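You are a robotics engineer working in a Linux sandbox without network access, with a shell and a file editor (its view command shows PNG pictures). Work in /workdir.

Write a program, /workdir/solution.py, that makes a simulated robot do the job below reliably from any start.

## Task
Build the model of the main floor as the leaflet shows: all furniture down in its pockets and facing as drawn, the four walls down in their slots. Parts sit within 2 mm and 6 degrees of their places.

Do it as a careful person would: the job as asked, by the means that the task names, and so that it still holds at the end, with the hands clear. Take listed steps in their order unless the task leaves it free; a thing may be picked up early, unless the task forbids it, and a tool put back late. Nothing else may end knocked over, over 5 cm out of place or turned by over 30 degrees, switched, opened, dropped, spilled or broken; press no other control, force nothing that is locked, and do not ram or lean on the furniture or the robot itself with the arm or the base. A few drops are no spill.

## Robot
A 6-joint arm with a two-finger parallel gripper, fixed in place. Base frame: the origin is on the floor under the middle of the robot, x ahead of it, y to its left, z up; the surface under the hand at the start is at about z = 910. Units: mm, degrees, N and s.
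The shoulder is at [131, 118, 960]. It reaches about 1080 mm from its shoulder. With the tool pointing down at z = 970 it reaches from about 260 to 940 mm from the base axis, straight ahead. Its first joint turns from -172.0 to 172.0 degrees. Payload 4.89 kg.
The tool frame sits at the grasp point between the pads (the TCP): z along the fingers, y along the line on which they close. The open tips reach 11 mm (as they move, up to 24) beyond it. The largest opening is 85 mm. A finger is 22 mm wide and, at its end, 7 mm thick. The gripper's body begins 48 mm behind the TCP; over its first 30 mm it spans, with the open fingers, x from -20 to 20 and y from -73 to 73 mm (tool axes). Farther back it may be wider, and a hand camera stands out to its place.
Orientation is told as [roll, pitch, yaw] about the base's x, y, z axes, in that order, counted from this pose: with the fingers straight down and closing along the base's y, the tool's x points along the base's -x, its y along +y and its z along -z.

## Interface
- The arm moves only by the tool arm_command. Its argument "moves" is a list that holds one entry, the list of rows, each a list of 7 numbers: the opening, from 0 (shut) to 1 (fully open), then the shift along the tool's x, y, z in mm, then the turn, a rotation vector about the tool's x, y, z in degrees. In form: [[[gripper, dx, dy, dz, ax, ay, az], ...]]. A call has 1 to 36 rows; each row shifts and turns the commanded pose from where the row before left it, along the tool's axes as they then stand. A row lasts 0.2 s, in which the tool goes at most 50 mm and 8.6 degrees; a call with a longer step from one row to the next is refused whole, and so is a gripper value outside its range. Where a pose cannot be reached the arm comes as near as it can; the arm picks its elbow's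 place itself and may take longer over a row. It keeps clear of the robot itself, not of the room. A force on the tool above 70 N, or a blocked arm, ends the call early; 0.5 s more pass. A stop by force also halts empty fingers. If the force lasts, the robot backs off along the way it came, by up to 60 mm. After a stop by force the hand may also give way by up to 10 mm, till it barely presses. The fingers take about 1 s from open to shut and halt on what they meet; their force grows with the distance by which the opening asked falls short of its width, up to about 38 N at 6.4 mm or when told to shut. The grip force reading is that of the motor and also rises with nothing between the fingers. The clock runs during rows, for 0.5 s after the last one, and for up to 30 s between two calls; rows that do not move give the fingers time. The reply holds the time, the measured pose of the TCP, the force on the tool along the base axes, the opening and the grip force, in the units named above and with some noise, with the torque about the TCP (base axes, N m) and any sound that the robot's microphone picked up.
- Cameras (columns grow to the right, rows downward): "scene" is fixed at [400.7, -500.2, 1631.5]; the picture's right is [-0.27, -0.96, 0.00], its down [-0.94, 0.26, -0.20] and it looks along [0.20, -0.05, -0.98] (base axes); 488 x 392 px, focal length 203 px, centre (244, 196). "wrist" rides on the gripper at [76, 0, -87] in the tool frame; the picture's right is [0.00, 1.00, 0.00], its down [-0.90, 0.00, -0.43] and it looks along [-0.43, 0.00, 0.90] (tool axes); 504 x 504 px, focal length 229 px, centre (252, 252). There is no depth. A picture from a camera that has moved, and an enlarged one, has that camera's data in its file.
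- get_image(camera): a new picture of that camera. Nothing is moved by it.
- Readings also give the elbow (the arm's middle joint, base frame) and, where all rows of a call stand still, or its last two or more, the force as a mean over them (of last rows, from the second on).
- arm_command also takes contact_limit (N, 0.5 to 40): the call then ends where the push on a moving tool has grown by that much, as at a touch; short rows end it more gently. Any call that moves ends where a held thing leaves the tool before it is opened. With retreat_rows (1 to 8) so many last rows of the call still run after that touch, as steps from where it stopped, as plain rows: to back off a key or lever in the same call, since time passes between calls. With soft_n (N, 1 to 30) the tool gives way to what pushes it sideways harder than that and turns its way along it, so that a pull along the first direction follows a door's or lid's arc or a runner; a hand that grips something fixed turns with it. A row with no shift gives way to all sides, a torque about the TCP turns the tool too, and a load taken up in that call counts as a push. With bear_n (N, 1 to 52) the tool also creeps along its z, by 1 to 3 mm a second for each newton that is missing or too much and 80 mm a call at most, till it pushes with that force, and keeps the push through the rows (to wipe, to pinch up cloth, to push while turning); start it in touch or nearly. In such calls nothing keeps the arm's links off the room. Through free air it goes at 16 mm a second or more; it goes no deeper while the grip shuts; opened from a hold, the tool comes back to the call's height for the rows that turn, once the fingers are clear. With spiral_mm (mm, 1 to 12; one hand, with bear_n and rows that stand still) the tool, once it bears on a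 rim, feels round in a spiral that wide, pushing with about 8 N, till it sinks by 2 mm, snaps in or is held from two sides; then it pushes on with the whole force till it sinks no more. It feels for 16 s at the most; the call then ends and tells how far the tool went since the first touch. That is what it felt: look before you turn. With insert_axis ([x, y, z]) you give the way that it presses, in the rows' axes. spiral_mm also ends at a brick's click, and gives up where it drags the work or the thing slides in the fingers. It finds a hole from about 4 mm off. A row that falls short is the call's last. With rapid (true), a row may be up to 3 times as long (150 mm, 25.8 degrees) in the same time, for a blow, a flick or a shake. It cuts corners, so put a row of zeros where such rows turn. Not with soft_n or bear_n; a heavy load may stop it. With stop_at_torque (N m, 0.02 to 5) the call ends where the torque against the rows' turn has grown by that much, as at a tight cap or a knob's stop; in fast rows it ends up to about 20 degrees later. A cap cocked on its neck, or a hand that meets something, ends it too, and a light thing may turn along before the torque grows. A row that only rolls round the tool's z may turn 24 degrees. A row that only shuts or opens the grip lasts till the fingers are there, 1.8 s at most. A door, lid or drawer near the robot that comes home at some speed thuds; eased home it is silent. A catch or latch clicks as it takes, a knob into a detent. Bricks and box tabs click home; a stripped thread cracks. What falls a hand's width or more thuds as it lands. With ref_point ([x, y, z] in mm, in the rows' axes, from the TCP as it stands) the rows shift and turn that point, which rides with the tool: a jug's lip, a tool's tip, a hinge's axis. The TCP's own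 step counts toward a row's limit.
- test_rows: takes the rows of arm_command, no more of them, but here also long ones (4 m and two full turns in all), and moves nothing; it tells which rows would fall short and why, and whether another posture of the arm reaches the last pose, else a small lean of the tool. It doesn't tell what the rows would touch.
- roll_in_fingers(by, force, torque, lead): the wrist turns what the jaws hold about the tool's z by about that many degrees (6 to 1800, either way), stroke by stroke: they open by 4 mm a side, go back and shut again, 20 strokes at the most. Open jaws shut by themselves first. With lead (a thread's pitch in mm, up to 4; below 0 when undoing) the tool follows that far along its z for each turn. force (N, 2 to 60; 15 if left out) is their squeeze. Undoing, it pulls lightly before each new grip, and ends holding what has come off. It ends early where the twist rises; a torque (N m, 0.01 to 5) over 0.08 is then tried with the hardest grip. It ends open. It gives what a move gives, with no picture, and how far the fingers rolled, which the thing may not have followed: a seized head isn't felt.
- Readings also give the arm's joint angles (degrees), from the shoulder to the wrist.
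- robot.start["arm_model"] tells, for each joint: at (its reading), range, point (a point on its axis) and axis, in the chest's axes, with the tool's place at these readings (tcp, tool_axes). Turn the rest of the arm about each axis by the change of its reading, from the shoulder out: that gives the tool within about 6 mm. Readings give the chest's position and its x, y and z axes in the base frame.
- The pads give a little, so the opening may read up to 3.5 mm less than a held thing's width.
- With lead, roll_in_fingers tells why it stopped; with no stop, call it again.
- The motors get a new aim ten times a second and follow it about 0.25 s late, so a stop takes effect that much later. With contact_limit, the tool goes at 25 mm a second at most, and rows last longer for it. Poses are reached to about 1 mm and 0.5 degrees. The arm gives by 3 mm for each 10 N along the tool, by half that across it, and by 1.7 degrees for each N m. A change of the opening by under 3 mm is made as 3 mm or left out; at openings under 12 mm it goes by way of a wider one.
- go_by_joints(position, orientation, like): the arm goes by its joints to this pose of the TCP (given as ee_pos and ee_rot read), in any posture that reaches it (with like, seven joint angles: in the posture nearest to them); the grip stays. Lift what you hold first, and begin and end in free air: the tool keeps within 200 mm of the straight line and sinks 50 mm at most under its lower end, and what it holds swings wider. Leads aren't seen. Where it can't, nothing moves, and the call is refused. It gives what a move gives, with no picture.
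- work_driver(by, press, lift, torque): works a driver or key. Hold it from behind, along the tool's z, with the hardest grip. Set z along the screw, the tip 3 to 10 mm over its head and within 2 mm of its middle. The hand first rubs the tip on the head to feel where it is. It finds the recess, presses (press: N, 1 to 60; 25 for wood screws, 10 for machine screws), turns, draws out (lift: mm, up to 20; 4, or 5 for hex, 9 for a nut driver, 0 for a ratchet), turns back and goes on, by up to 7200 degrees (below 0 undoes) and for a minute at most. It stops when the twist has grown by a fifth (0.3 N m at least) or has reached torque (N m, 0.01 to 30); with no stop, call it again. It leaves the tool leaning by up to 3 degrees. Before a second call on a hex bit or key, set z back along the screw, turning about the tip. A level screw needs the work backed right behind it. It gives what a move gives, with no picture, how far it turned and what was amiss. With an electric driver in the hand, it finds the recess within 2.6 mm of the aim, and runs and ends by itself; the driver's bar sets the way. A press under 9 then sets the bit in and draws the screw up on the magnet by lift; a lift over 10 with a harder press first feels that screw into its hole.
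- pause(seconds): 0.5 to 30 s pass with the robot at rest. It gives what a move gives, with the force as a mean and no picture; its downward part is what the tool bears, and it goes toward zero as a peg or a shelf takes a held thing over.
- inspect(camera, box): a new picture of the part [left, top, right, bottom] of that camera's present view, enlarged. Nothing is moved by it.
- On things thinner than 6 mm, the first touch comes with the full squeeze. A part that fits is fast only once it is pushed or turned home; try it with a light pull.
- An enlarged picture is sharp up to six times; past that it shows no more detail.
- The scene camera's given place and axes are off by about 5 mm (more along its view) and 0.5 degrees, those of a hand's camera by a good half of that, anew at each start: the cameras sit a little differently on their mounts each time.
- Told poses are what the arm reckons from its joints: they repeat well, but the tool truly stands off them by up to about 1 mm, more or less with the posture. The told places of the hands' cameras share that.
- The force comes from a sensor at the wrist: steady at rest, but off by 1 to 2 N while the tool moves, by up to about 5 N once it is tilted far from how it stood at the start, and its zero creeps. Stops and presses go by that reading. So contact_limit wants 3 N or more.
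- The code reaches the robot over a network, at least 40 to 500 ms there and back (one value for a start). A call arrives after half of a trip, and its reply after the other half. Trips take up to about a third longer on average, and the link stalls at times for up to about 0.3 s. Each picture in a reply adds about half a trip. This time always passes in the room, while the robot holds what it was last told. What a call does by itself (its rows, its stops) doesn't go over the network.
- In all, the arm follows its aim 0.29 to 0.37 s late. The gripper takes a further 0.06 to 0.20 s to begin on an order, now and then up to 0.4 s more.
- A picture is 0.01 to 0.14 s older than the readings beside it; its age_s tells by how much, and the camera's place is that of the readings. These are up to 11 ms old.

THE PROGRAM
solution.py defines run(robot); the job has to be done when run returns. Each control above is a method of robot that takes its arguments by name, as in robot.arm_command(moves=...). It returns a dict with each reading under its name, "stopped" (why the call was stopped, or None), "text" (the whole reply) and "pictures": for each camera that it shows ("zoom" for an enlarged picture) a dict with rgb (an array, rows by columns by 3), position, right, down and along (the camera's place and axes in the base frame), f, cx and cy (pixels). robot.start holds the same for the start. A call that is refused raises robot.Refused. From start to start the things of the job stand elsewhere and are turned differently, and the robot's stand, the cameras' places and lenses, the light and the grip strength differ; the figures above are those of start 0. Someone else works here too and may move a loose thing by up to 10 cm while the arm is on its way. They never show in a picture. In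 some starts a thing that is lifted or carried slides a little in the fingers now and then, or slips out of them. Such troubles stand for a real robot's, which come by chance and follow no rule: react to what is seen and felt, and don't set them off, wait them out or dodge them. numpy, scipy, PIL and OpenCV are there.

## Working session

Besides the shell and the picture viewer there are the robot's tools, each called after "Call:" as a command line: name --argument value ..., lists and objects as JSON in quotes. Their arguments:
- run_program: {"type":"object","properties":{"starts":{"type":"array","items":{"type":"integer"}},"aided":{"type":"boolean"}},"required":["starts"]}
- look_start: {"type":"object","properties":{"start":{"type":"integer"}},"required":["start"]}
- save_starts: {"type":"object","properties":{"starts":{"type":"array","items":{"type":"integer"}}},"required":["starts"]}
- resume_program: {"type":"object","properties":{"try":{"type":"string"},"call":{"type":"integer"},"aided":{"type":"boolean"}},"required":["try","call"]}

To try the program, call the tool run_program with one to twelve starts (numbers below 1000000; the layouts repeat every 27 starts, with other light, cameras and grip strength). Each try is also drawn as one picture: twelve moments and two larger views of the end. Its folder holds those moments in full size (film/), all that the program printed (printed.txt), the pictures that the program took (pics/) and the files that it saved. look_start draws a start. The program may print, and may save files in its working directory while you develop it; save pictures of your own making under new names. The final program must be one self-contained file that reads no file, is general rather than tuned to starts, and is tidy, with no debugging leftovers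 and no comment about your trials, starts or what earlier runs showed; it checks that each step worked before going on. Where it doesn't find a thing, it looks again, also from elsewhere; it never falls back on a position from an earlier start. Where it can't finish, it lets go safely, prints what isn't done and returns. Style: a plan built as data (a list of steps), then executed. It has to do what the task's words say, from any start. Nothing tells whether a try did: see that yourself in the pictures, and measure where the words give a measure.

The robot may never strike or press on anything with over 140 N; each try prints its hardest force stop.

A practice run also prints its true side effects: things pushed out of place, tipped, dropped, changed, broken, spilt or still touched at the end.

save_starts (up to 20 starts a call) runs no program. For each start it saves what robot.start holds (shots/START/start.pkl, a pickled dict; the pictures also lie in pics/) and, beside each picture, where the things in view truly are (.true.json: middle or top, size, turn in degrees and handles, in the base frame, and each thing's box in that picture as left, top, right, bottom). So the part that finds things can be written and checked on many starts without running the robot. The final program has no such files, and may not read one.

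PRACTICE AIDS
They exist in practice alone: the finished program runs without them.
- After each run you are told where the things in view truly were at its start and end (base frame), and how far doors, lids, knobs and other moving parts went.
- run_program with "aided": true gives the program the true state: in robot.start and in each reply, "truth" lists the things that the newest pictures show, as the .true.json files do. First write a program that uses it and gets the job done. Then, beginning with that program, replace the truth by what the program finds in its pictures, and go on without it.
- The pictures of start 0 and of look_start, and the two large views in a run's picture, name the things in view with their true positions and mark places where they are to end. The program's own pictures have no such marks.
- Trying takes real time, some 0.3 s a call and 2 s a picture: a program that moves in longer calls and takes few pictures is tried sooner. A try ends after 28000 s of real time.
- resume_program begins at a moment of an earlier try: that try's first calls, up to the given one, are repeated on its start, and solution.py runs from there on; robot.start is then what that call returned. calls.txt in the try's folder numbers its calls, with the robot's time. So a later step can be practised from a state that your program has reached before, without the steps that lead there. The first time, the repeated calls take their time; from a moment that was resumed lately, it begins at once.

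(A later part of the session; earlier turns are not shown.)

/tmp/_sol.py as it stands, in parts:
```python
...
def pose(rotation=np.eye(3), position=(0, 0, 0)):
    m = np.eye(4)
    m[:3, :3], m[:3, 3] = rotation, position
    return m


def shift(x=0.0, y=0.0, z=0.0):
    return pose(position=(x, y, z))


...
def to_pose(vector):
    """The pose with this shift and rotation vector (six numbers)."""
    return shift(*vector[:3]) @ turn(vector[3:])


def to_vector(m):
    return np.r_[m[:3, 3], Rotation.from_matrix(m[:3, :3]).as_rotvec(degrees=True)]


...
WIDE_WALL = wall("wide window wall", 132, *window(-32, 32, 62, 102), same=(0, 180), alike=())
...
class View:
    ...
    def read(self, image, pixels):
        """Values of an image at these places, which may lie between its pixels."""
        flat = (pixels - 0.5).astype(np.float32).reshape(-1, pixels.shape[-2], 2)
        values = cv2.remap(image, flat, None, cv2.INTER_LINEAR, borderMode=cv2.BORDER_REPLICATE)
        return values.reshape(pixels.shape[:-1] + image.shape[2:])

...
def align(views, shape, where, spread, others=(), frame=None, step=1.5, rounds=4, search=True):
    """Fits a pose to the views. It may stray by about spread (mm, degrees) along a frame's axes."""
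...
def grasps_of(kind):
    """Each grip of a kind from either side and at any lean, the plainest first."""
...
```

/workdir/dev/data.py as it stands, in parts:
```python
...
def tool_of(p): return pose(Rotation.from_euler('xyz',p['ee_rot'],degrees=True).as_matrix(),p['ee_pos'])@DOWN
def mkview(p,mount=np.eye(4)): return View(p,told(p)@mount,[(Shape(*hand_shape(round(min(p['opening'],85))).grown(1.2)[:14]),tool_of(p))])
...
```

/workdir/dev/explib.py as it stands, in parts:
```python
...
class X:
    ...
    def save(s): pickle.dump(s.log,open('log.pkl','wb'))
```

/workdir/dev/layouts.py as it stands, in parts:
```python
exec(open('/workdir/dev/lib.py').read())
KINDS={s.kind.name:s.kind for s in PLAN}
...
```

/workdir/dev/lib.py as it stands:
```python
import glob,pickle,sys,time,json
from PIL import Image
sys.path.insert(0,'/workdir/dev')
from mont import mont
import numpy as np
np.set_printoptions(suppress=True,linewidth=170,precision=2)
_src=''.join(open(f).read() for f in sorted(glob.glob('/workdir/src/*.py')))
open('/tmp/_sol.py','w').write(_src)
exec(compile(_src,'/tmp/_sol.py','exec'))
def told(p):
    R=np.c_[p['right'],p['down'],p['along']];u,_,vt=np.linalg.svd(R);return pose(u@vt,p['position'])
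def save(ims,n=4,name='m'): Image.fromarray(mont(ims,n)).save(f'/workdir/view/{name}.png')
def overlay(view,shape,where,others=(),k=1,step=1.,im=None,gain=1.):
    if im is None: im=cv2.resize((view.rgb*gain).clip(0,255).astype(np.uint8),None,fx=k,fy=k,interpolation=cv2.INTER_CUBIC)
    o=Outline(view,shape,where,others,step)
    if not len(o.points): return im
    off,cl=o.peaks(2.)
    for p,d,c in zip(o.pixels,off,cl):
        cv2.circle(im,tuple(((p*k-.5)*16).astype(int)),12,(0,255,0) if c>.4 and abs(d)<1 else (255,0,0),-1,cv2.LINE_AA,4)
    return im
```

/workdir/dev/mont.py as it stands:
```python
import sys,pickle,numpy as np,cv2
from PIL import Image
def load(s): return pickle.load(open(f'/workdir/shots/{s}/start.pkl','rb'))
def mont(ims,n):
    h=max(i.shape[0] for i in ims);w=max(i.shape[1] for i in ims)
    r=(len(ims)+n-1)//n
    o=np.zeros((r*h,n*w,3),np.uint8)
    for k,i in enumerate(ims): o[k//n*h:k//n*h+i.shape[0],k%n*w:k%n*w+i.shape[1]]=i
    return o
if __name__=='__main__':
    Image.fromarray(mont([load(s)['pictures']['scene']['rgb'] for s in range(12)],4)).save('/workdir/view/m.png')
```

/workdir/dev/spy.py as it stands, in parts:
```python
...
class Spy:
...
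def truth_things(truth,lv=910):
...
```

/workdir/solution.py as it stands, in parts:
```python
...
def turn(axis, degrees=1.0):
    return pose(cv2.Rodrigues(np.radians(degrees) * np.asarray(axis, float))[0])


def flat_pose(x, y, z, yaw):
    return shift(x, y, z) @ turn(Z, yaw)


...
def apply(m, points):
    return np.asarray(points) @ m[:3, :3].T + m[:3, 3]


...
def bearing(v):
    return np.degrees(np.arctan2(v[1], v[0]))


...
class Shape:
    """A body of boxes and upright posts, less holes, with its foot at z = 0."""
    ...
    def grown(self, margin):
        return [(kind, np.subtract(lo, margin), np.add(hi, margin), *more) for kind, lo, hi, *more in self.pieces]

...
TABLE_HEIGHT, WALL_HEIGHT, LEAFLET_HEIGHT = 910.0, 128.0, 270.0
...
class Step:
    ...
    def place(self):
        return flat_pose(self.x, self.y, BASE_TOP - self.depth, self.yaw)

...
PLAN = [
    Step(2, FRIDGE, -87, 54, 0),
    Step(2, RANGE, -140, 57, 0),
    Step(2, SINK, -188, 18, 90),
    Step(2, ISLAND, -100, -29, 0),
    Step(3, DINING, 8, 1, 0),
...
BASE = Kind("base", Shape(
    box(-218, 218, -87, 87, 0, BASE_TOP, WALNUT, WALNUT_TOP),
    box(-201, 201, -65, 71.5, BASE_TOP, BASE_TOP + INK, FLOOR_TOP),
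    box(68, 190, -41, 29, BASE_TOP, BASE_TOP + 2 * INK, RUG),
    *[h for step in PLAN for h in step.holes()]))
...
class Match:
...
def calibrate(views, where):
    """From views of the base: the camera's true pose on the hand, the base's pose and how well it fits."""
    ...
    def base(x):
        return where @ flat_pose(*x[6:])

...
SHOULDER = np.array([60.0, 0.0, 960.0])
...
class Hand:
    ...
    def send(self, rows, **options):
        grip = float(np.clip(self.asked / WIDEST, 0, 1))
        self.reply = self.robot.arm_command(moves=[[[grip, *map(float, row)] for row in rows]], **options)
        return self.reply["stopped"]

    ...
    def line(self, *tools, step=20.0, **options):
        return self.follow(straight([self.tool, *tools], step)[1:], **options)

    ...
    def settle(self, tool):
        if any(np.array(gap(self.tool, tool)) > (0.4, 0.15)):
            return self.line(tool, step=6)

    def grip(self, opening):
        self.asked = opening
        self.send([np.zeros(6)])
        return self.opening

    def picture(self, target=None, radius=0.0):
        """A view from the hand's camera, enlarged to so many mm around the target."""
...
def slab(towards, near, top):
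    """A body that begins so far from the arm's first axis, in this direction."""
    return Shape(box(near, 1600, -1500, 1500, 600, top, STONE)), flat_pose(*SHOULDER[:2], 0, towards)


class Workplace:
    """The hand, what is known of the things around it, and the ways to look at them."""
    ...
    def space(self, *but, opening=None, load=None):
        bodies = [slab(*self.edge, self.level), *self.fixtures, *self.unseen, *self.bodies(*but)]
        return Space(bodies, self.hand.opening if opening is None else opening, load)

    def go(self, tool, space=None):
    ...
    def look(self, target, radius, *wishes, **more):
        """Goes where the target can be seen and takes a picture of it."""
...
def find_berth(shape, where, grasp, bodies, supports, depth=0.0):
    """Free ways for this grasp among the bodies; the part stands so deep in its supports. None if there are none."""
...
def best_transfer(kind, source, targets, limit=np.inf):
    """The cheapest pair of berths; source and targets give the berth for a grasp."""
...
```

Call:
run_program --starts '[0]' --aided true

```text
start 0: the program ran to its end; ended at 750 s after 330 calls; force stops 0; side effects: none; picture: runs/009_start0/film.png
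truly, at the start (base frame, mm): model base middle [561.0, -380.0, 920.0], turned -136.0 degrees; model sink counter middle [633.0, -54.0, 935.0], turned 160.0 degrees; model range middle [999.0, -170.0, 935.0], turned -150.0 degrees; model fridge middle [198.0, -650.0, 947.0], turned 139.0 degrees; model island middle [949.0, -19.0, 931.0], turned 34.0 degrees; model dining table middle [967.0, -256.0, 928.0], turned -156.0 degrees; model chair middle [198.0, -794.0, 931.0], turned 90.0 degrees; model chair middle [281.0, -495.0, 931.0], turned -95.0 degrees; model chair middle [674.0, -133.0, 931.0], turned -83.0 degrees; model chair middle [838.0, -146.0, 931.0], turned 153.0 degrees; model sofa middle [428.0, -840.0, 929.0], turned 179.0 degrees; model coffee table middle [232.0, -419.0, 921.0], turned 17.0 degrees; model lamp table middle [431.0, -648.0, 933.0], turned 126.0 degrees; model mirror wall middle [631.0, -630.0, 977.0], turned -157.0 degrees; model cupboard wall middle [825.0, -382.0, 977.0], turned -130.0 degrees; model wide window wall middle [794.0, -224.0, 977.0], turned -26.0 degrees
truly, at the end (base frame, mm): model base middle [561.0, -379.0, 920.0], turned -136.0 degrees; model sink counter middle [708.0, -261.0, 949.0], turned -46.0 degrees; model range middle [701.0, -322.0, 949.0], turned -135.0 degrees; model fridge middle [661.0, -357.0, 961.0], turned -136.0 degrees; model island middle [612.0, -289.0, 945.0], turned -136.0 degrees; model dining table middle [556.0, -386.0, 942.0], turned -46.0 degrees; model chair middle [584.0, -414.0, 945.0], turned -135.0 degrees; model chair middle [585.0, -358.0, 945.0], turned -46.0 degrees; model chair middle [528.0, -413.0, 945.0], turned 135.0 degrees; model chair middle [528.0, -357.0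, 945.0], turned 44.0 degrees; model sofa middle [477.0, -493.0, 943.0], turned -136.0 degrees; model coffee table middle [476.0, -461.0, 935.0], turned -136.0 degrees; model lamp table middle [555.0, -462.0, 947.0], turned -135.0 degrees; model mirror wall middle [560.0, -480.0, 979.0], turned -136.0 degrees; model cupboard wall middle [825.0, -382.0, 977.0], turned -130.0 degrees; model wide window wall middle [710.0, -237.0, 979.0], turned -46.0 degrees
-0.13  0.2  -0.3   0.09] [0.  0.4 0.6]
 lifted None 36.0 [-0.6  0.2 -1. ] [ 0.   -0.09  0.  ]
  look [ 0.2   0.   -0.09 -0.02 -0.03 -0.01] 0.93 [ 0.28  1.64 -0.57  0.76  0.11 -0.01] 0.75
  look [-0.08  0.1  -0.12  0.01 -0.02  0.02] 0.92 [-0.14  0.11 -0.12  0.01  0.03 -0.05] 0.73
  at [ 0.25 -0.82  8.54 -0.05 -0.31  0.38] call 278
  down stopped in row 11: the force on the tool changed by as much as was asked; the commanded pose now lies on the row's line, as far along as the tool got [-0.34  0.55 -1.06  0.25  0.08 -0.23] [-0.1 -0.5  0.7] [ 0.   -0.05  0.01]
  after [-0.29  0.42 -0.97  0.65  0.26 -0.06] 0.84
== mirror wall call 284 pic 94 cost 1.4 lean 10 w 6 24.0 24.0
 pre [ 0.01  0.1  -0.15  0.    0.    0.01] 0.91
 grip None 6.1 36.8 [-0.3   0.95 -0.38 -0.04 -0.1   0.21] [-0.31  0.73 -0.38  0.15 -0.1  -0.28] [-0.7  1.1 -0.5]
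 lifted None 6.1 [-0.2 -0.3 -1.8] [ 0.05 -0.04  0.02]
  look [-0.19  0.31  0.11 -0.01 -0.    0.04] 0.67 [-0.34  0.08  0.03 -0.05  0.18 -0.06] 0.96
  look [-0.01  0.04  0.04  0.    0.02 -0.02] 0.77 [-0.33 -0.01  0.04  0.    0.17  0.06] 0.97
  at [-0.6  -1.36 14.44 -0.15  0.28 -0.07] call 300
  down None [-0.26  0.47 -0.06  0.04  0.18 -0.1 ] [-1.7  0.4  3.8] [ 0.19 -0.17 -0.03]
  after [0.01 0.16 0.26 1.28 0.   0.02] 0.60
no way cupboard wall
== wide window wall call 308 pic 102 cost 1.1 lean 0 w 6 24.0 24.0
 pre [-0.07 -0.08  0.16  0.    0.    0.03] 0.81
 grip None 6.1 36.8 [-0.11  0.3   0.8   0.1  -0.   -0.06] [-0.11  0.3   0.8   0.1  -0.   -0.06] [-1.  -0.5  0. ]
 lifted None 6.1 [-1.1 -0.8 -1.7] [ 0.12 -0.15  0.01]
  look [ 0.98  0.07 -0.78  0.01  0.    0.01] 0.93 [ 0.35 -0.12 -0.04  0.08 -0.18  0.21] 0.47
  look [-0.1  -0.03  0.04 -0.01 -0.02 -0.  ] 0.92 [ 0.06  0.01 -0.   -0.01 -0.03  0.02] 0.50
  at [ 0.52  0.06 14.61  0.2  -0.19  0.24] call 323
  down stopped in row 4: the force on the tool changed by as much as was asked; the commanded pose now lies on the row's line, as far along as the tool got [ 0.46 -0.08 14.61  0.2  -0.09  0.24] [-0.5 -0.3  0.6] [-0.11 -0.23  0.01]
  spiral time: 743.5 | ee_pos: [709.4, -238.1, 1051.6] | ee_rot: [0.2, 0.3, -46.8] | contact_force: [1.2, -1.1, 4.9] | mean force: [-0.19, -0.99, 6.97] | wrist_torque: [-0.13, -0.41, 0.54] | opening: 6.4 | grip_force: 36.7 | joint angles: [-31.4, 26.6, 0.0, 70.2, 96.5, 89.8, 15.4] | elbow: [226.1, -93.1, 1340.1] | joints allow a turn about the tool's z of:  [-0.23 -0.57 14.01  0.3   0.11 -1.16] [ 1.2 -1.1  4.9]
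  after [-0.13  0.03  0.53  0.24 -0.01 -0.25] 0.91
```

```bash
cd /workdir; cut -c1-260 runs/009_start0/printed.txt | sed 's/stopped in row \([0-9]*\): the force.*tool got/STOP\1/' | head -100; sed 's/stopped in row \([0-9]*\): the force.*tool got/STOP\1/' runs/009_start0/printed.txt | grep -E "down|spiral" | cut -c1-120
```

```text
19 things [ 0.28 -0.22 -1.25  0.31 -0.09 -0.1 ] 0.8557494762166773
== fridge call 22 pic 10 cost 1.0 lean 0 w 34 52.0 52.0
 pre [ 0.13  0.03 -0.16  0.    0.    0.58] 0.77
 grip None 33.9 37.8 [ 0.09 -0.19  0.05 -0.1  -0.1   0.02] [ 0.09 -0.19 -0.05 -0.1  -0.1   0.02] [-0.1  1.1  0.9]
 lifted None 33.9 [-0.8  1.2 -0.6] [-0.14 -0.12  0.02]
  look [ 0.44  0.25  0.17  0.    0.04 -0.03] 0.88 [ 0.12  0.01  0.05 -0.25  0.14  0.27] 0.80
  look [-0.12 -0.03 -0.04 -0.02  0.03  0.02] 0.86 [-0.21 -0.32  0.06  0.05 -0.04  0.04] 0.77
  at [ 0.17  0.77  9.07  0.12 -0.17  0.17] call 36
  down STOP12 [-0.28 -0.01 -0.23  0.12 -0.07  0.17] [0.1 0.6 1.1] [-0.09 -0.02  0.06]
  after [-0.25 -0.53 -0.21 -0.57  0.    0.45] 0.80
== range call 42 pic 17 cost 3.4 lean 30 w 24 42.0 42.0
 pre [0.05 0.04 0.07 0.   0.   0.04] 0.66
 grip None 24.1 37.9 [-0.04 -0.52  0.45 -0.05  0.    0.27] [-0.06 -0.57  0.32 -0.05  0.    0.27] [-1.2 -0.1  0.6]
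 lifted None 24.1 [-1.1  0.9 -0.7] [-0.12 -0.16 -0.1 ]
  look [ 0.1   0.3  -0.32  0.02  0.02 -0.01] 0.86 [ 1.1   0.3   0.55 -0.21 -0.66  0.2 ] 0.76
  look [-0.1  -0.02  0.25  0.03  0.05  0.01] 0.82 [-0.33 -0.03  0.31  0.08  0.24  0.16] 0.70
  at [-0.63 -0.75  7.78 -0.15  0.45  0.12] call 57
  down STOP11 [ 0.45 -0.05  0.36  0.02 -0.05  0.12] [-0.9  1.5  1.8] [-0.3  -0.04 -0.14]
  after [ 0.38 -0.51 -0.11 -0.52 -0.63  0.21] 0.71
== sink counter call 63 pic 24 cost 2.0 lean 10 w 24 42.0 42.0
 pre [-0.2   0.09  0.57  0.    0.    0.13] 0.77
 grip None 23.5 38.1 [-0.04  0.05  0.13  0.17 -0.2  -0.18] [-0.06  0.05  0.03  0.17 -0.2  -0.18] [-0.5  1.1  0.6]
 lifted None 23.5 [ 0.3  0.4 -1.3] [-0.04  0.03  0.01]
  look [ 0.08 -0.07 -0.2  -0.03  0.04  0.02] 0.62 [ 0.61 -0.56 -0.23 -0.22 -0.19  0.01] 0.78
  look [ 0.09  0.08  0.08 -0.03  0.01  0.02] 0.61 [ 0.13  0.28  0.26 -0.22  0.02  0.11] 0.83
  at [ 0.29  0.63  8.44  0.18 -0.11  0.12] call 79
  down STOP11 [ 0.01 -0.15  0.54  0.08  0.09 -0.16] [0.6 1.6 0.5] [-0.17  0.02  0.09]
  after [ 0.11 -0.37  0.42  0.02  0.03 -0.09] 0.83
== island call 85 pic 31 cost 1.6 lean 10 w 72 85.2 85.2
 pre [-0.11 -0.17 -0.16  0.    0.    0.01] 0.73
 grip None 71.6 37.9 [ 0.32  0.18 -0.03 -0.02  0.3   0.08] [ 0.03 -0.05 -0.29 -0.02  0.3   0.08] [0.6 0.1 2.2]
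 lifted None 71.6 [ 0.  -0.2 -0.9] [0.05 0.02 0.03]
  look [-0.19 -0.49  0.07  0.01  0.01 -0.01] 0.94 [ 0.2   0.99  0.09  0.52 -0.04  0.1 ] 0.76
  look [ 0.03 -0.03  0.05 -0.02  0.01 -0.  ] 0.92 [ 0.06 -0.01  0.15 -0.1   0.06 -0.04] 0.79
  at [-0.63  0.35  8.63 -0.03 -0.28 -0.17] call 100
  down STOP10 [-0.1  -0.05  0.34 -0.13 -0.08 -0.2 ] [-0.9  0.8  0.5] [-0.17 -0.14  0.01]
  after [-0.38  0.29 -0.04 -0.04  0.15 -0.1 ] 0.81
== dining table call 107 pic 38 cost 1.7 lean 20 w 48 66.0 66.0
 pre [0.25 0.52 0.14 0.   0.   0.  ] 0.52
 grip None 47.6 37.2 [-0.   -0.15  0.02 -0.13  0.2  -0.47] [ 0.06 -0.15 -0.17 -0.13  0.2  -0.47] [-0.4 -0.1  1.4]
 lifted None 47.6 [-0.5 -0.1  0.1] [ 0.   -0.04  0.02]
  look [-0.16 -0.09  0.16 -0.   -0.01 -0.  ] 0.92 [-0.06 -0.05  0.19  0.37  1.23 -0.  ] 0.78
  look [-0.    0.1  -0.02  0.   -0.04  0.  ] 0.90 [-0.15  0.11  0.03  0.17  0.41 -0.  ] 0.73
  at [ 0.57  0.41  8.98 -0.09  0.03 -0.03] call 122
  down STOP11 [-0.13 -0.04  0.68 -0.09  0.03 -0.03] [-0.7  1.3  0.5] [-0.17 -0.14  0.  ]
  after [-0.99  0.44 -0.39  0.65  1.5   0.  ] 0.86
== chair call 128 pic 45 cost 1.5 lean 0 w 20 38.0 38.0
 pre [ 0.06 -0.03  0.56  0.    0.    0.19] 0.71
 grip None 20.0 38.1 [ 0.02  0.29  0.1   0.2  -0.1  -0.3 ] [-0.08  0.29  0.    0.1   0.4  -0.3 ] [-1.3  0.4  0.6]
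 lifted None 20.0 [-0.8  0.5 -0.7] [-0.09 -0.1   0.02]
  look [ 0.05 -0.23  0.06 -0.02 -0.    0.02] 0.93 [-0.01  1.29 -0.65  0.49  0.08  0.03] 0.63
  look [-0.01  0.07  0.02 -0.05 -0.06 -0.01] 0.87 [-0.01  0.18  0.1   0.29 -0.02  0.02] 0.73
  at [-0.3   0.02  8.3   0.04 -0.08 -0.21] call 145
  down None [-0.3   0.1  -0.4   0.14 -0.08  0.29] [-1.   0.1  2.7] [-0.02 -0.14  0.04]
  after [-0.37 -0.68  0.24  0.31 -0.01  0.41] 0.89
== chair call 151 pic 52 cost 1.7 lean 0 w 20 38.0 38.0
 pre [-0.26 -0.09 -0.89  0.    0.    0.12] 0.64
 grip None 20.0 37.9 [-0.14  0.05 -0.13 -0.1  -0.1   0.  ] [-0.14  0.05 -0.23 -0.1  -0.1   0.  ] [-0.6  0.9  0.8]
 lifted None 20.0 [-0.4  0.9 -0.6] [-0.12 -0.03  0.  ]
  look [ 0.07  0.07 -0.39 -0.06 -0.04  0.05] 0.89 [ 0.14  0.46  0.85 -0.55  0.03  0.1 ] 0.59
  look [-0.02  0.05  0.06 -0.02 -0.02  0.02] 0.90 [ 0.19  0.35  0.73 -0.    0.05  0.1 ] 0.66
  at [ 0.46  0.24  9.31 -0.11 -0.02 -0.03] call 166
  down STOP6 [-0.02 -0.18  6.51 -0.11  0.08 -0.03] [-1.5  0.6 -0.6] [-0.08 -0.22  0.01]
  spiral time: 376.1 | ee_pos: [584.7, -358.2, 962.3] | ee_rot: [-0.1, -0.3, -136.4] | contact_force: [-14.1, -1.0, 7.6] | mean force: [-1.53, 0.66, 7.1] | wrist_torque: [-0.07, 0.09, 0.15] | opening: 20.0 | grip_force: 37.9 | joint angles: [-46.3, 22.1, 0.0, 
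  after [ 0.51  0.88  0.61 -0.34  0.04 -0.69] 0.85
== chair call 173 pic 59 cost 1.7 lean 0 w 20 38.0 38.0
 pre [ 0.38  0.01  0.43  0.    0.   -0.1 ] 0.61
 grip None 20.0 37.9 [ 0.22  0.44 -0.12  0.2   0.3  -0.13] [ 0.22  0.44 -0.12  0.2   0.3  -0.13] [-0.6  0.2  0.3]
 lifted None 20.0 [-0.9  1.  -0.8] [-0.13 -0.11  0.01]
  look [-0.1  -0.5  -0.01 -0.05 -0.02  0.06] 0.93 [-0.53  0.26 -0.82  0.43  0.14 -0.02] 0.68
  look [ 0.04 -0.07  0.13 -0.02 -0.08 -0.  ] 0.82 [ 0.01 -0.12  0.    0.05 -0.03  0.03] 0.77
  at [ 0.03  0.68  9.03 -0.19  0.11 -0.18] call 188
  down None [ 0.16 -0.32 -0.27  0.11  0.01  0.12] [-1.4  2.1  4.1] [-0.23 -0.04  0.03]
  after [ 0.59 -0.13 -0.13  0.2  -0.08  0.2 ] 0.85
== chair call 194 pic 66 cost 1.8 lean 10 w 20 38.0 38.0
 pre [-0.28  0.07 -0.7   0.    0.    0.5 ] 0.67
 grip None 20.0 37.8 [0.5  0.7  0.07 0.07 0.3  0.15] [0.5  0.7  0.07 0.07 0.3  0.15] [ 0.2  0.7 -0.3]
 lifted None 20.0 [-0.7  0.3 -0.5] [-0.06 -0.06  0.02]
  look [ 0.28  0.22  0.59  0.03 -0.06 -0.02] 0.88 [ 0.1  -0.94  1.5  -0.86 -0.08 -0.12] 0.61
  look [-0.07 -0.    0.02  0.04 -0.07  0.01] 0.83 [-0.12  0.58  0.51  0.02  0.03  0.02] 0.76
  at [ 0.35  0.18  8.5  -0.09 -0.09  0.07] call 210
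  down STOP6 [-0.07 -0.54  6.01 -0.09 -0.09  0.07] [-0.3  1.  -0.5] [-0.1  -0.01  0.01]
  spiral time: 470.3 | ee_pos: [530.0, -359.3, 961.2] | ee_rot: [0.0, 10.9, -45.6] | contact_force: [-0.6, 0.9, 1.4] | mean force: [-1.92, 1.94, 7.06] | wrist_torque: [-0.12, -0.05, 0.03] | opening: 20.0 | grip_force: 38.0 | joint angles: [-50.1, 21.7, 0.0, 88
  after [ 0.11 -0.65 -0.33 -0.44 -0.   -0.14] 0.84
== lamp table call 217 pic 73 cost 1.6 lean 0 w 18 36.0 36.0
 pre [ 0.12 -0.02 -0.04  0.    0.    0.44] 0.72
 grip STOP12 18.0 37.8 [-0.15  0.96 -6.3   0.2  -0.8  -0.11] [ 0.13  0.92 -6.5  -0.1  -0.8  -0.11] [ 0.8 -1.7 13.5]
 lifted None 18.0 [-0.8  0.6 -1.3] [-0.08 -0.13 -0.01]
  look [ 0.26 -0.1  -0.15  0.06 -0.03  0.05] 0.95 [ 0.25 -0.3  -0.04 -0.16  0.06 -0.01] 0.20
  look [ 0.09  0.13 -0.07  0.02 -0.04  0.  ] 0.90 [ 0.   -1.29 -0.27  0.57 -0.11  0.05] 0.25
  at [-0.01 -0.87  8.11 -0.11 -0.13 -0.1 ] call 233
  down STOP6 [-0.01 -0.66  6.11 -0.01 -0.13 -0.1 ] [-4.2  0.8  0. ] [ 0.05  0.02 -0.01]
  spiral time: 527.9 | ee_pos: [553.8, -461.0, 967.9] | ee_rot: [0.3, -2.8, -44.9] | contact_force: [-0.8, -0.1, -0.4] | mean force: [-1.97, 1.38, 7.42] | wrist_torque: [0.01, -0.09, 0.02] | opening: 18.0 | grip_force: 38.2 | joint angles: [-54.8, 25.6, 0.0, 8
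  after [-0.25 -0.16 -0.16  0.11  0.03  0.46] 0.89
== sofa call 240 pic 80 cost 3.1 lean 10 w 34 52.0 52.0
 pre [ 0.11  0.14 -0.21  0.    0.    0.07] 0.80
 grip None 33.9 37.9 [ 0.54  0.32 -0.26 -0.01 -0.4  -0.07] [ 0.64  0.41 -0.27 -0.01 -0.4  -0.07] [-0.6  0.5  1.4]
 lifted None 33.9 [ 0.   0.2 -2.6] [0.01 0.07 0.03]
  look [-0.28 -0.89  0.17  0.04 -0.03 -0.08] 0.94 [-0.31  0.17  0.06 -0.36  0.07  0.02] 0.78
  look [ 0.01  0.02 -0.1   0.07 -0.04 -0.  ] 0.92 [ 0.14 -0.08 -0.12 -0.06  0.02 -0.02] 0.85
  down STOP12 [-0.28 -0.01 -0.23  0.12 -0.07  0.17] [0.1 0.6 1.1] [-0.09 -0.02  0.06]
  down STOP11 [ 0.45 -0.05  0.36  0.02 -0.05  0.12] [-0.9  1.5  1.8] [-0.3  -0.04 -0.14]
  down STOP11 [ 0.01 -0.15  0.54  0.08  0.09 -0.16] [0.6 1.6 0.5] [-0.17  0.02  0.09]
  down STOP10 [-0.1  -0.05  0.34 -0.13 -0.08 -0.2 ] [-0.9  0.8  0.5] [-0.17 -0.14  0.01]
  down STOP11 [-0.13 -0.04  0.68 -0.09  0.03 -0.03] [-0.7  1.3  0.5] [-0.17 -0.14  0.  ]
  down None [-0.3   0.1  -0.4   0.14 -0.08  0.29] [-1.   0.1  2.7] [-0.02 -0.14  0.04]
  down STOP6 [-0.02 -0.18  6.51 -0.11  0.08 -0.03] [-1.5  0.6 -0.6] [-0.08 -0.22  0.01]
  spiral time: 376.1 | ee_pos: [584.7, -358.2, 962.3] | ee_rot: [-0.1, -0.3, -136.4] | contact_force: [-14.1, -1.0, 7.6]
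  down None [ 0.16 -0.32 -0.27  0.11  0.01  0.12] [-1.4  2.1  4.1] [-0.23 -0.04  0.03]
  down STOP6 [-0.07 -0.54  6.01 -0.09 -0.09  0.07] [-0.3  1.  -0.5] [-0.1  -0.01  0.01]
  spiral time: 470.3 | ee_pos: [530.0, -359.3, 961.2] | ee_rot: [0.0, 10.9, -45.6] | contact_force: [-0.6, 0.9, 1.4] | m
  down STOP6 [-0.01 -0.66  6.11 -0.01 -0.13 -0.1 ] [-4.2  0.8  0. ] [ 0.05  0.02 -0.01]
  spiral time: 527.9 | ee_pos: [553.8, -461.0, 967.9] | ee_rot: [0.3, -2.8, -44.9] | contact_force: [-0.8, -0.1, -0.4] |
  down STOP12 [-0.02 -0.23 -0.25 -0.04  0.1   0.15] [-0.8 -0.5  0.1] [-0.06 -0.05 -0.03]
  down STOP11 [-0.34  0.55 -1.06  0.25  0.08 -0.23] [-0.1 -0.5  0.7] [ 0.   -0.05  0.01]
  down None [-0.26  0.47 -0.06  0.04  0.18 -0.1 ] [-1.7  0.4  3.8] [ 0.19 -0.17 -0.03]
  down STOP4 [ 0.46 -0.08 14.61  0.2  -0.09  0.24] [-0.5 -0.3  0.6] [-0.11 -0.23  0.01]
  spiral time: 743.5 | ee_pos: [709.4, -238.1, 1051.6] | ee_rot: [0.2, 0.3, -46.8] | contact_force: [1.2, -1.1, 4.9] | m
```

View /workdir/runs/009_start0/film.png

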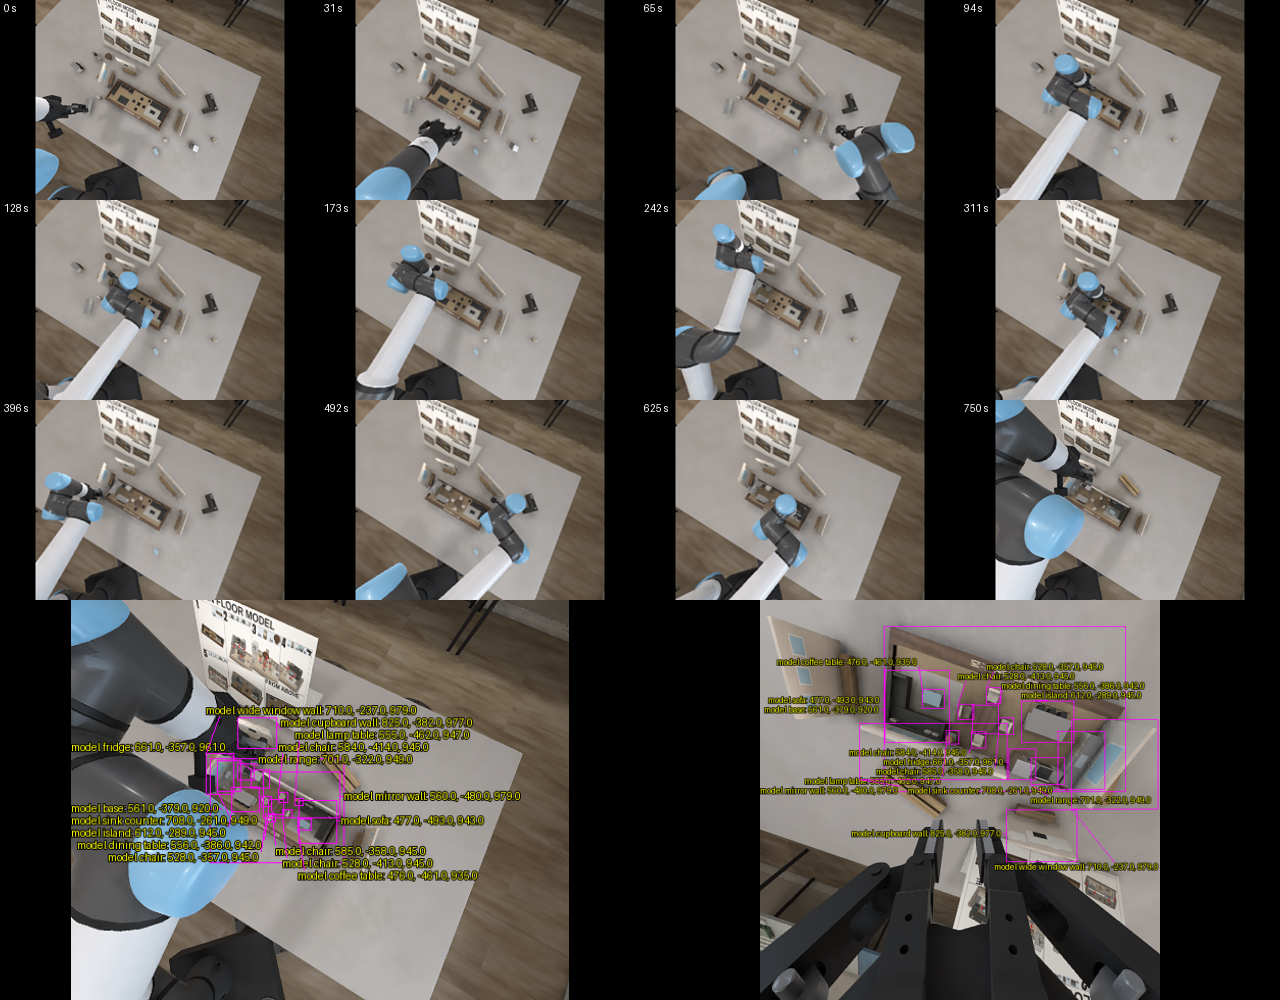

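```bash
cd /workdir; cat > dev/show.py <<'EOF'
import pickle,sys,numpy as np,cv2
from PIL import Image
sys.path.insert(0,'/workdir/dev')
from mont import mont
L=pickle.load(open(sys.argv[1],'rb'))
if isinstance(L,tuple): L=L[0]
n=int(sys.argv[2]);sz=int(sys.argv[3])
idx=eval('np.r_['+sys.argv[4]+']')
ims=[]
for i in idx:
    r=L[i]['rgb'];im=cv2.resize(r,(sz,sz*r.shape[0]//r.shape[1]),interpolation=cv2.INTER_AREA if sz<504 else cv2.INTER_CUBIC)
    cv2.putText(im,str(i),(3,14),0,.5,(255,255,0));ims.append(im)
Image.fromarray(mont(ims,n)).save('/workdir/view/m.png')
EOF
python3 dev/show.py runs/009_start0/log.pkl 4 360 94:99,101:108; tail -32 runs/009_start0/calls.txt | cut -c1-200
```

```text
299 668.6 s arm_command
300 669.9 s arm_command
301 673.8 s arm_command
302 675.5 s arm_command
303 677.6 s arm_command
304 677.7 s inspect
305 682.0 s arm_command
306 682.0 s inspect
307 702.7 s arm_command
308 702.7 s inspect
309 705.8 s arm_command
310 705.8 s inspect
311 708.9 s arm_command
312 710.1 s arm_command
313 711.7 s arm_command
314 713.6 s arm_command
315 716.7 s arm_command
316 716.7 s inspect
317 717.0 s inspect
318 720.3 s arm_command
319 721.6 s arm_command
320 721.6 s inspect
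321 722.1 s inspect
322 723.5 s arm_command
323 724.9 s arm_command
324 726.2 s arm_command
325 743.5 s arm_command
326 745.2 s arm_command
327 747.3 s arm_command
328 747.4 s inspect
329 750.0 s arm_command
330 750.1 s inspect
```

View /workdir/view/m.png

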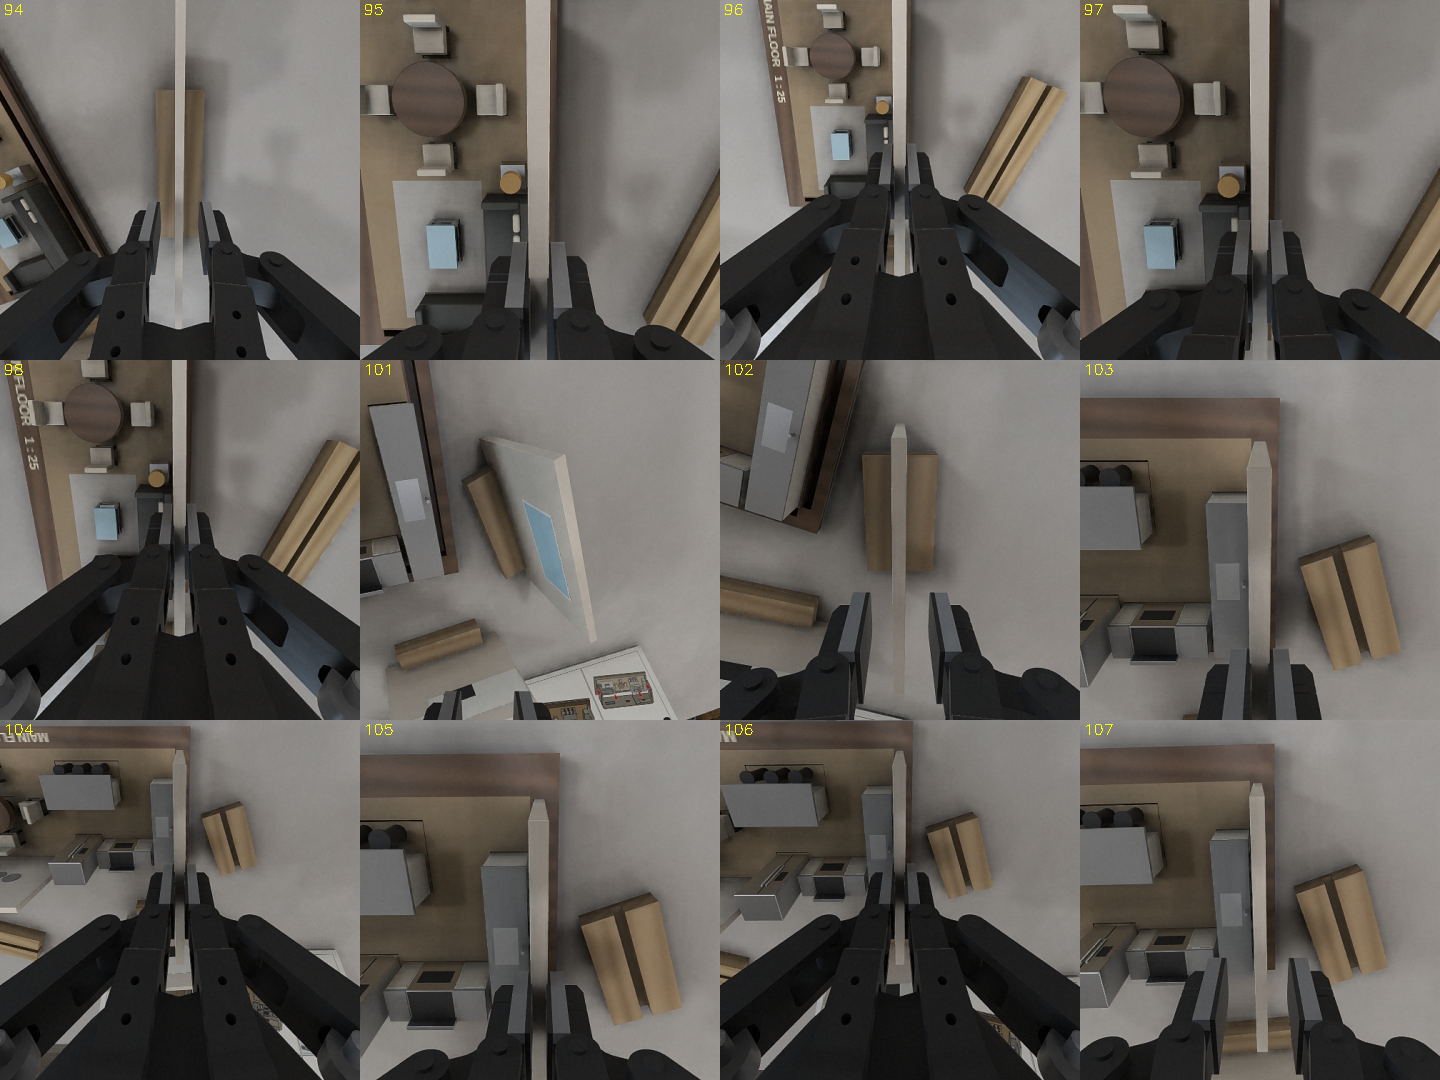

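```bash
cd /workdir; cat > dev/t6.py <<'EOF'
exec(open('/workdir/dev/data.py').read())
log=pickle.load(open('runs/009_start0/log.pkl','rb'))[0]
mount=to_pose(np.array([0.28,-0.22,-1.25,0.31,-0.09,-0.1]))
g=[g for g in grasps_of(WIDE_WALL) if g.cost==0][0];ims=[]
for i in (103,104,105,106):
    v=mkview(log[i],mount);T=tool_of(log[i]);W=T@inv(g.tool)
    print(i,to_vector(T))
    ims.append(overlay(v,WIDE_WALL.shape,W,gain=1.2))
    for sp in (1,4,8):
        m=align([v],WIDE_WALL.shape,W,(sp,.2,sp,.2,sp,.2),frame=T@shift(z=14))
        print(sp,to_vector(inv(T@shift(z=14))@m.pose@inv(W)@T@shift(z=14)),m.support)
save(ims,4)
EOF
python3 dev/t6.py
```

```text
103 [ 709.2  -237.   1104.9   -69.57 -165.9    -0.41]
1 [ 0.08  0.16 -1.48  0.06  2.47  0.2 ] 0.6415689810109194
4 [ 4.48  0.32 -5.21  0.12  1.71  0.04] 0.8632107210480776
8 [ 7.4  -0.18 12.72 -0.01 -1.02 -0.11] 0.8258805280264296
104 [ 709.2  -237.   1104.9   -69.57 -165.9    -0.41]
1 [ 1.4  -0.27  0.48 -0.07 -0.8  -0.2 ] 0.5273257179256812
4 [ 6.74 -0.13  7.23 -0.01 -4.8  -0.12] 0.7931456954279393
8 [ 6.08 -0.12  9.51 -0.01 -3.12 -0.13] 0.8262539090095914
105 [ 710.2  -237.4  1052.2    70.31  165.64   -0.21]
1 [ 1.12 -0.24  0.63 -0.07 -0.8  -0.21] 0.6779518232858425
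4 [ 4.63 -0.06  8.7   0.   -4.85 -0.14] 0.8583686162568277
8 [ 7.01 -0.07 10.93 -0.   -2.57 -0.13] 0.8129444070841065
106 [ 710.2  -237.4  1052.2    70.31  165.64   -0.21]
1 [-0.02 -0.22  0.2  -0.06 -0.19 -0.23] 0.47374097582998537
4 [ 4.59 -0.04  7.07  0.01 -5.56 -0.15] 0.8689403613358864
8 [ 10.78   0.44 -10.8    0.24   6.97   0.35] 0.6573074461920253
```

View /workdir/view/m.png

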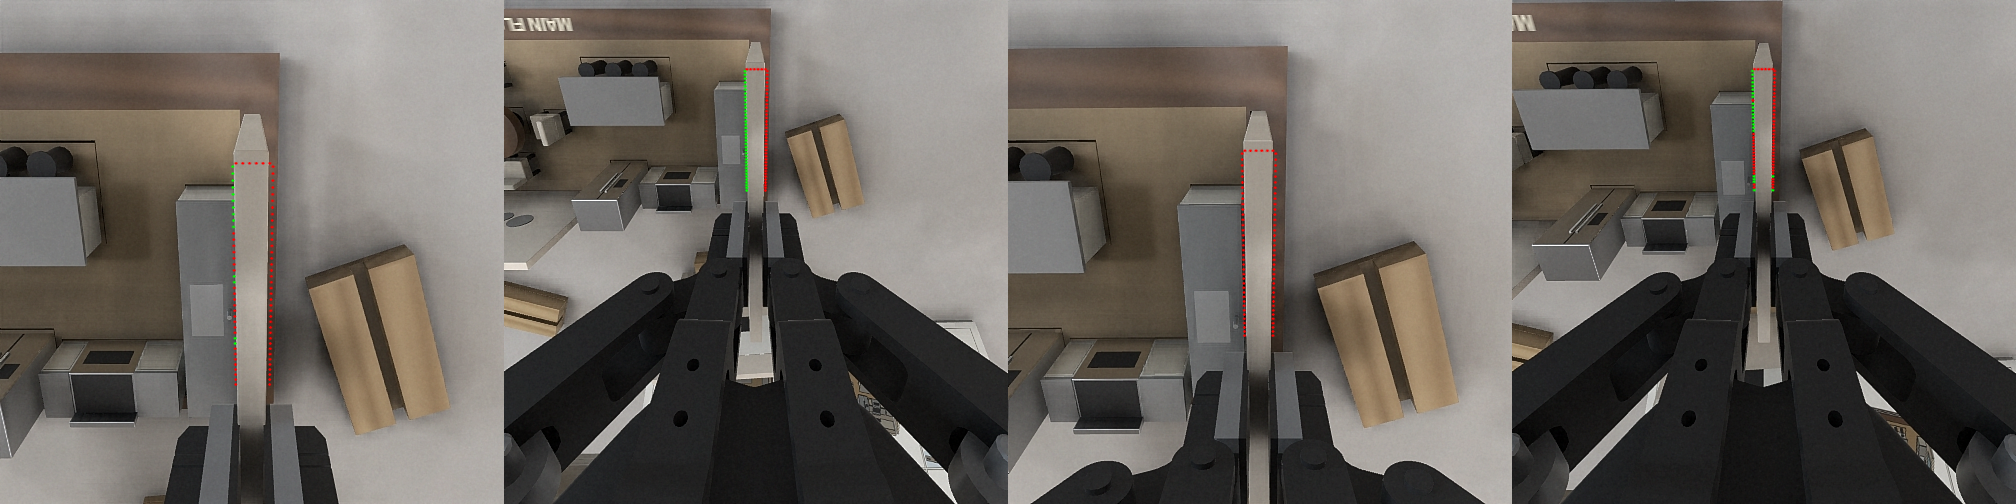

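```bash
cd /workdir; cat > dev/e6.py <<'EOF'
def run(robot):
    robot=Spy(robot);w=Workplace(robot);hand=w.hand
    b=[t for t in robot.start['truth'] if t['name']=='model base'][0]
    c=np.array(b['centre'])+10*Z;ahead=bearing(c-SHOULDER)
    w.edge=ahead,250
    w.unseen=[slab(ahead,560,w.level+LEAFLET_HEIGHT),slab(ahead,330,w.level+WALL_HEIGHT)]
    F=lambda:np.r_[hand.reply['contact_force'],hand.reply['wrist_torque']]
    try:
        views=[w.look(c,190,370,sl,ahead+az,10) for az,sl in ((0,8),(90,8),(-90,8),(160,10),(20,45),(-80,45))]
        hand.mount,bp,sup=calibrate(views,flat_pose(*b['centre'][:2],910,b['yaw']));w.level=bp[2,3]
        w.things=truth_things(robot.truth.values(),w.level);base=w.things[0];base.pose=bp;w.unseen=[]
        st=PLAN[12]
        th=[t for t in w.things if t.kind is st.kind][0];shape=th.kind.shape;table=slab(*w.edge,w.level)
        sup=[t for t in w.things if t.kind is th.kind.rest];rest=[t for t in w.things if t is not th and t not in sup and t is not base]
        near=lambda p:[t.body for t in w.things if t is not th and norm((t.centre-p)[:2])<t.kind.shape.radius+200]
        v0=w.look(th.centre,shape.radius*1.3+10,200+shape.radius*.5,35,None,180,points=apply(th.pose,shape.corners),blockers=near(th.centre))
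        m=align([v0],shape,th.pose,(2,2,.5,0,0,3),near(th.centre),step=shape.radius/25);th.pose=m.pose
        src=lambda g: find_berth(shape,th.pose,g,[t.body for t in rest]+[base.body],[table]+[t.body for t in sup],14)
        tg=[functools.partial(lambda a,g: find_berth(shape,base.pose@st.place@turn(Z,a),g,[t.body for t in rest+sup],[table,base.body],st.depth),a) for a in st.kind.same]
        (a,z),cost=best_transfer(th.kind,src,tg);sym=inv(base.pose)@z.where
        hand.asked=a.opening
        w.go(a.clear,w.space(opening=85))
        T=hand.tool
        for d in ([0,0,-8],[5,0,0],[0,5,0],[0,-.5,0],[0,-.5,0],[0,-.5,0],[.5,0,0],[.5,0,0],[-6,-3.5,8]):
            aim=hand.aim@shift(*d);hand.send([np.r_[d,0,0,0]]);hand.aim=aim
            print('move',d,to_vector(inv(aim)@hand.tool))
            for i in range(3): hand.send([np.zeros(6)]*2);print('     ',to_vector(inv(aim)@hand.tool))
        v1=hand.picture(th.centre,shape.radius*1.2+6)
        m=align([v0,v1],shape,th.pose,(1,1,.7,0,0,1),near(th.centre),step=shape.radius/25);th.pose=m.pose
        tool=th.pose@a.grasp.tool
        s=hand.line(tool,step=5,contact_limit=8);hand.settle(tool);o=hand.grip(0)
        held=inv(hand.tool)@th.pose
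        s=hand.line(*[tool@inv(a.tool)@p for p in a.lift],step=10)
        w.go(z.lift[-1],w.space(th,load=(shape,held)))
        goal=base.pose@sym
        vb=hand.picture(goal[:3,3],140);vb.hand.append((Shape(*shape.grown(1)),hand.tool@held))
        base.pose=align([vb],BASE.shape,base.pose,(1,1,1,.1,.1,.3),[],frame=goal,step=2).pose;goal=base.pose@sym
        print('call',robot.n,'held',to_vector(held))
        for err in ((0,0,0,0,0,0),(0,.6,0,0,0,0),(0,-.6,0,0,0,0),(1,0,0,0,0,0),(-1,0,0,0,0,0),(2.5,1.5,0,0,0,0),(0,0,0,0,0,.4),(0,0,0,0,0,-.8),(-2,0,0,0,2,0),(3,1,0,0,-1,.3)):
            g=goal@to_pose(np.array(err,float));up=shift(z=st.depth+4+abs(err[4])*2.3)@g@inv(held)
            hand.line(up,step=8,contact_limit=8);hand.settle(up);f0=F()
            s=hand.line(shift(z=-2)@g@inv(held),step=1.2,contact_limit=5)
            e=to_vector(inv(goal)@hand.tool@held);print(err,'down',bool(s),e,F()-f0)
            if e[2]>1.5:
                t0=hand.reply['time']
                hand.send([np.zeros(6)]*3,bear_n=10,spiral_mm=4,insert_axis=(-hand.tool[2,:3]).tolist());hand.aim=hand.tool
                print('    spiral %.0fs'%(hand.reply['time']-t0),hand.reply['stopped'],to_vector(inv(goal)@hand.tool@held),F()-f0, hand.reply['text'].split('\n')[-1][:200])
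            hand.picture()
            hand.line(shift(z=24)@hand.tool,step=5)
        print(hand.reply['text'])
        hand.line(shift(z=st.depth+4)@goal@inv(held),step=8,contact_limit=8)
    except Trouble as e: print('TROUBLE',e)
    pickle.dump((robot.log,list(robot.truth.values()),robot.start['pictures']),open('log.pkl','wb'))
EOF
cat src/*.py dev/spy.py dev/e6.py > solution.py
```

```text
(no output)
```

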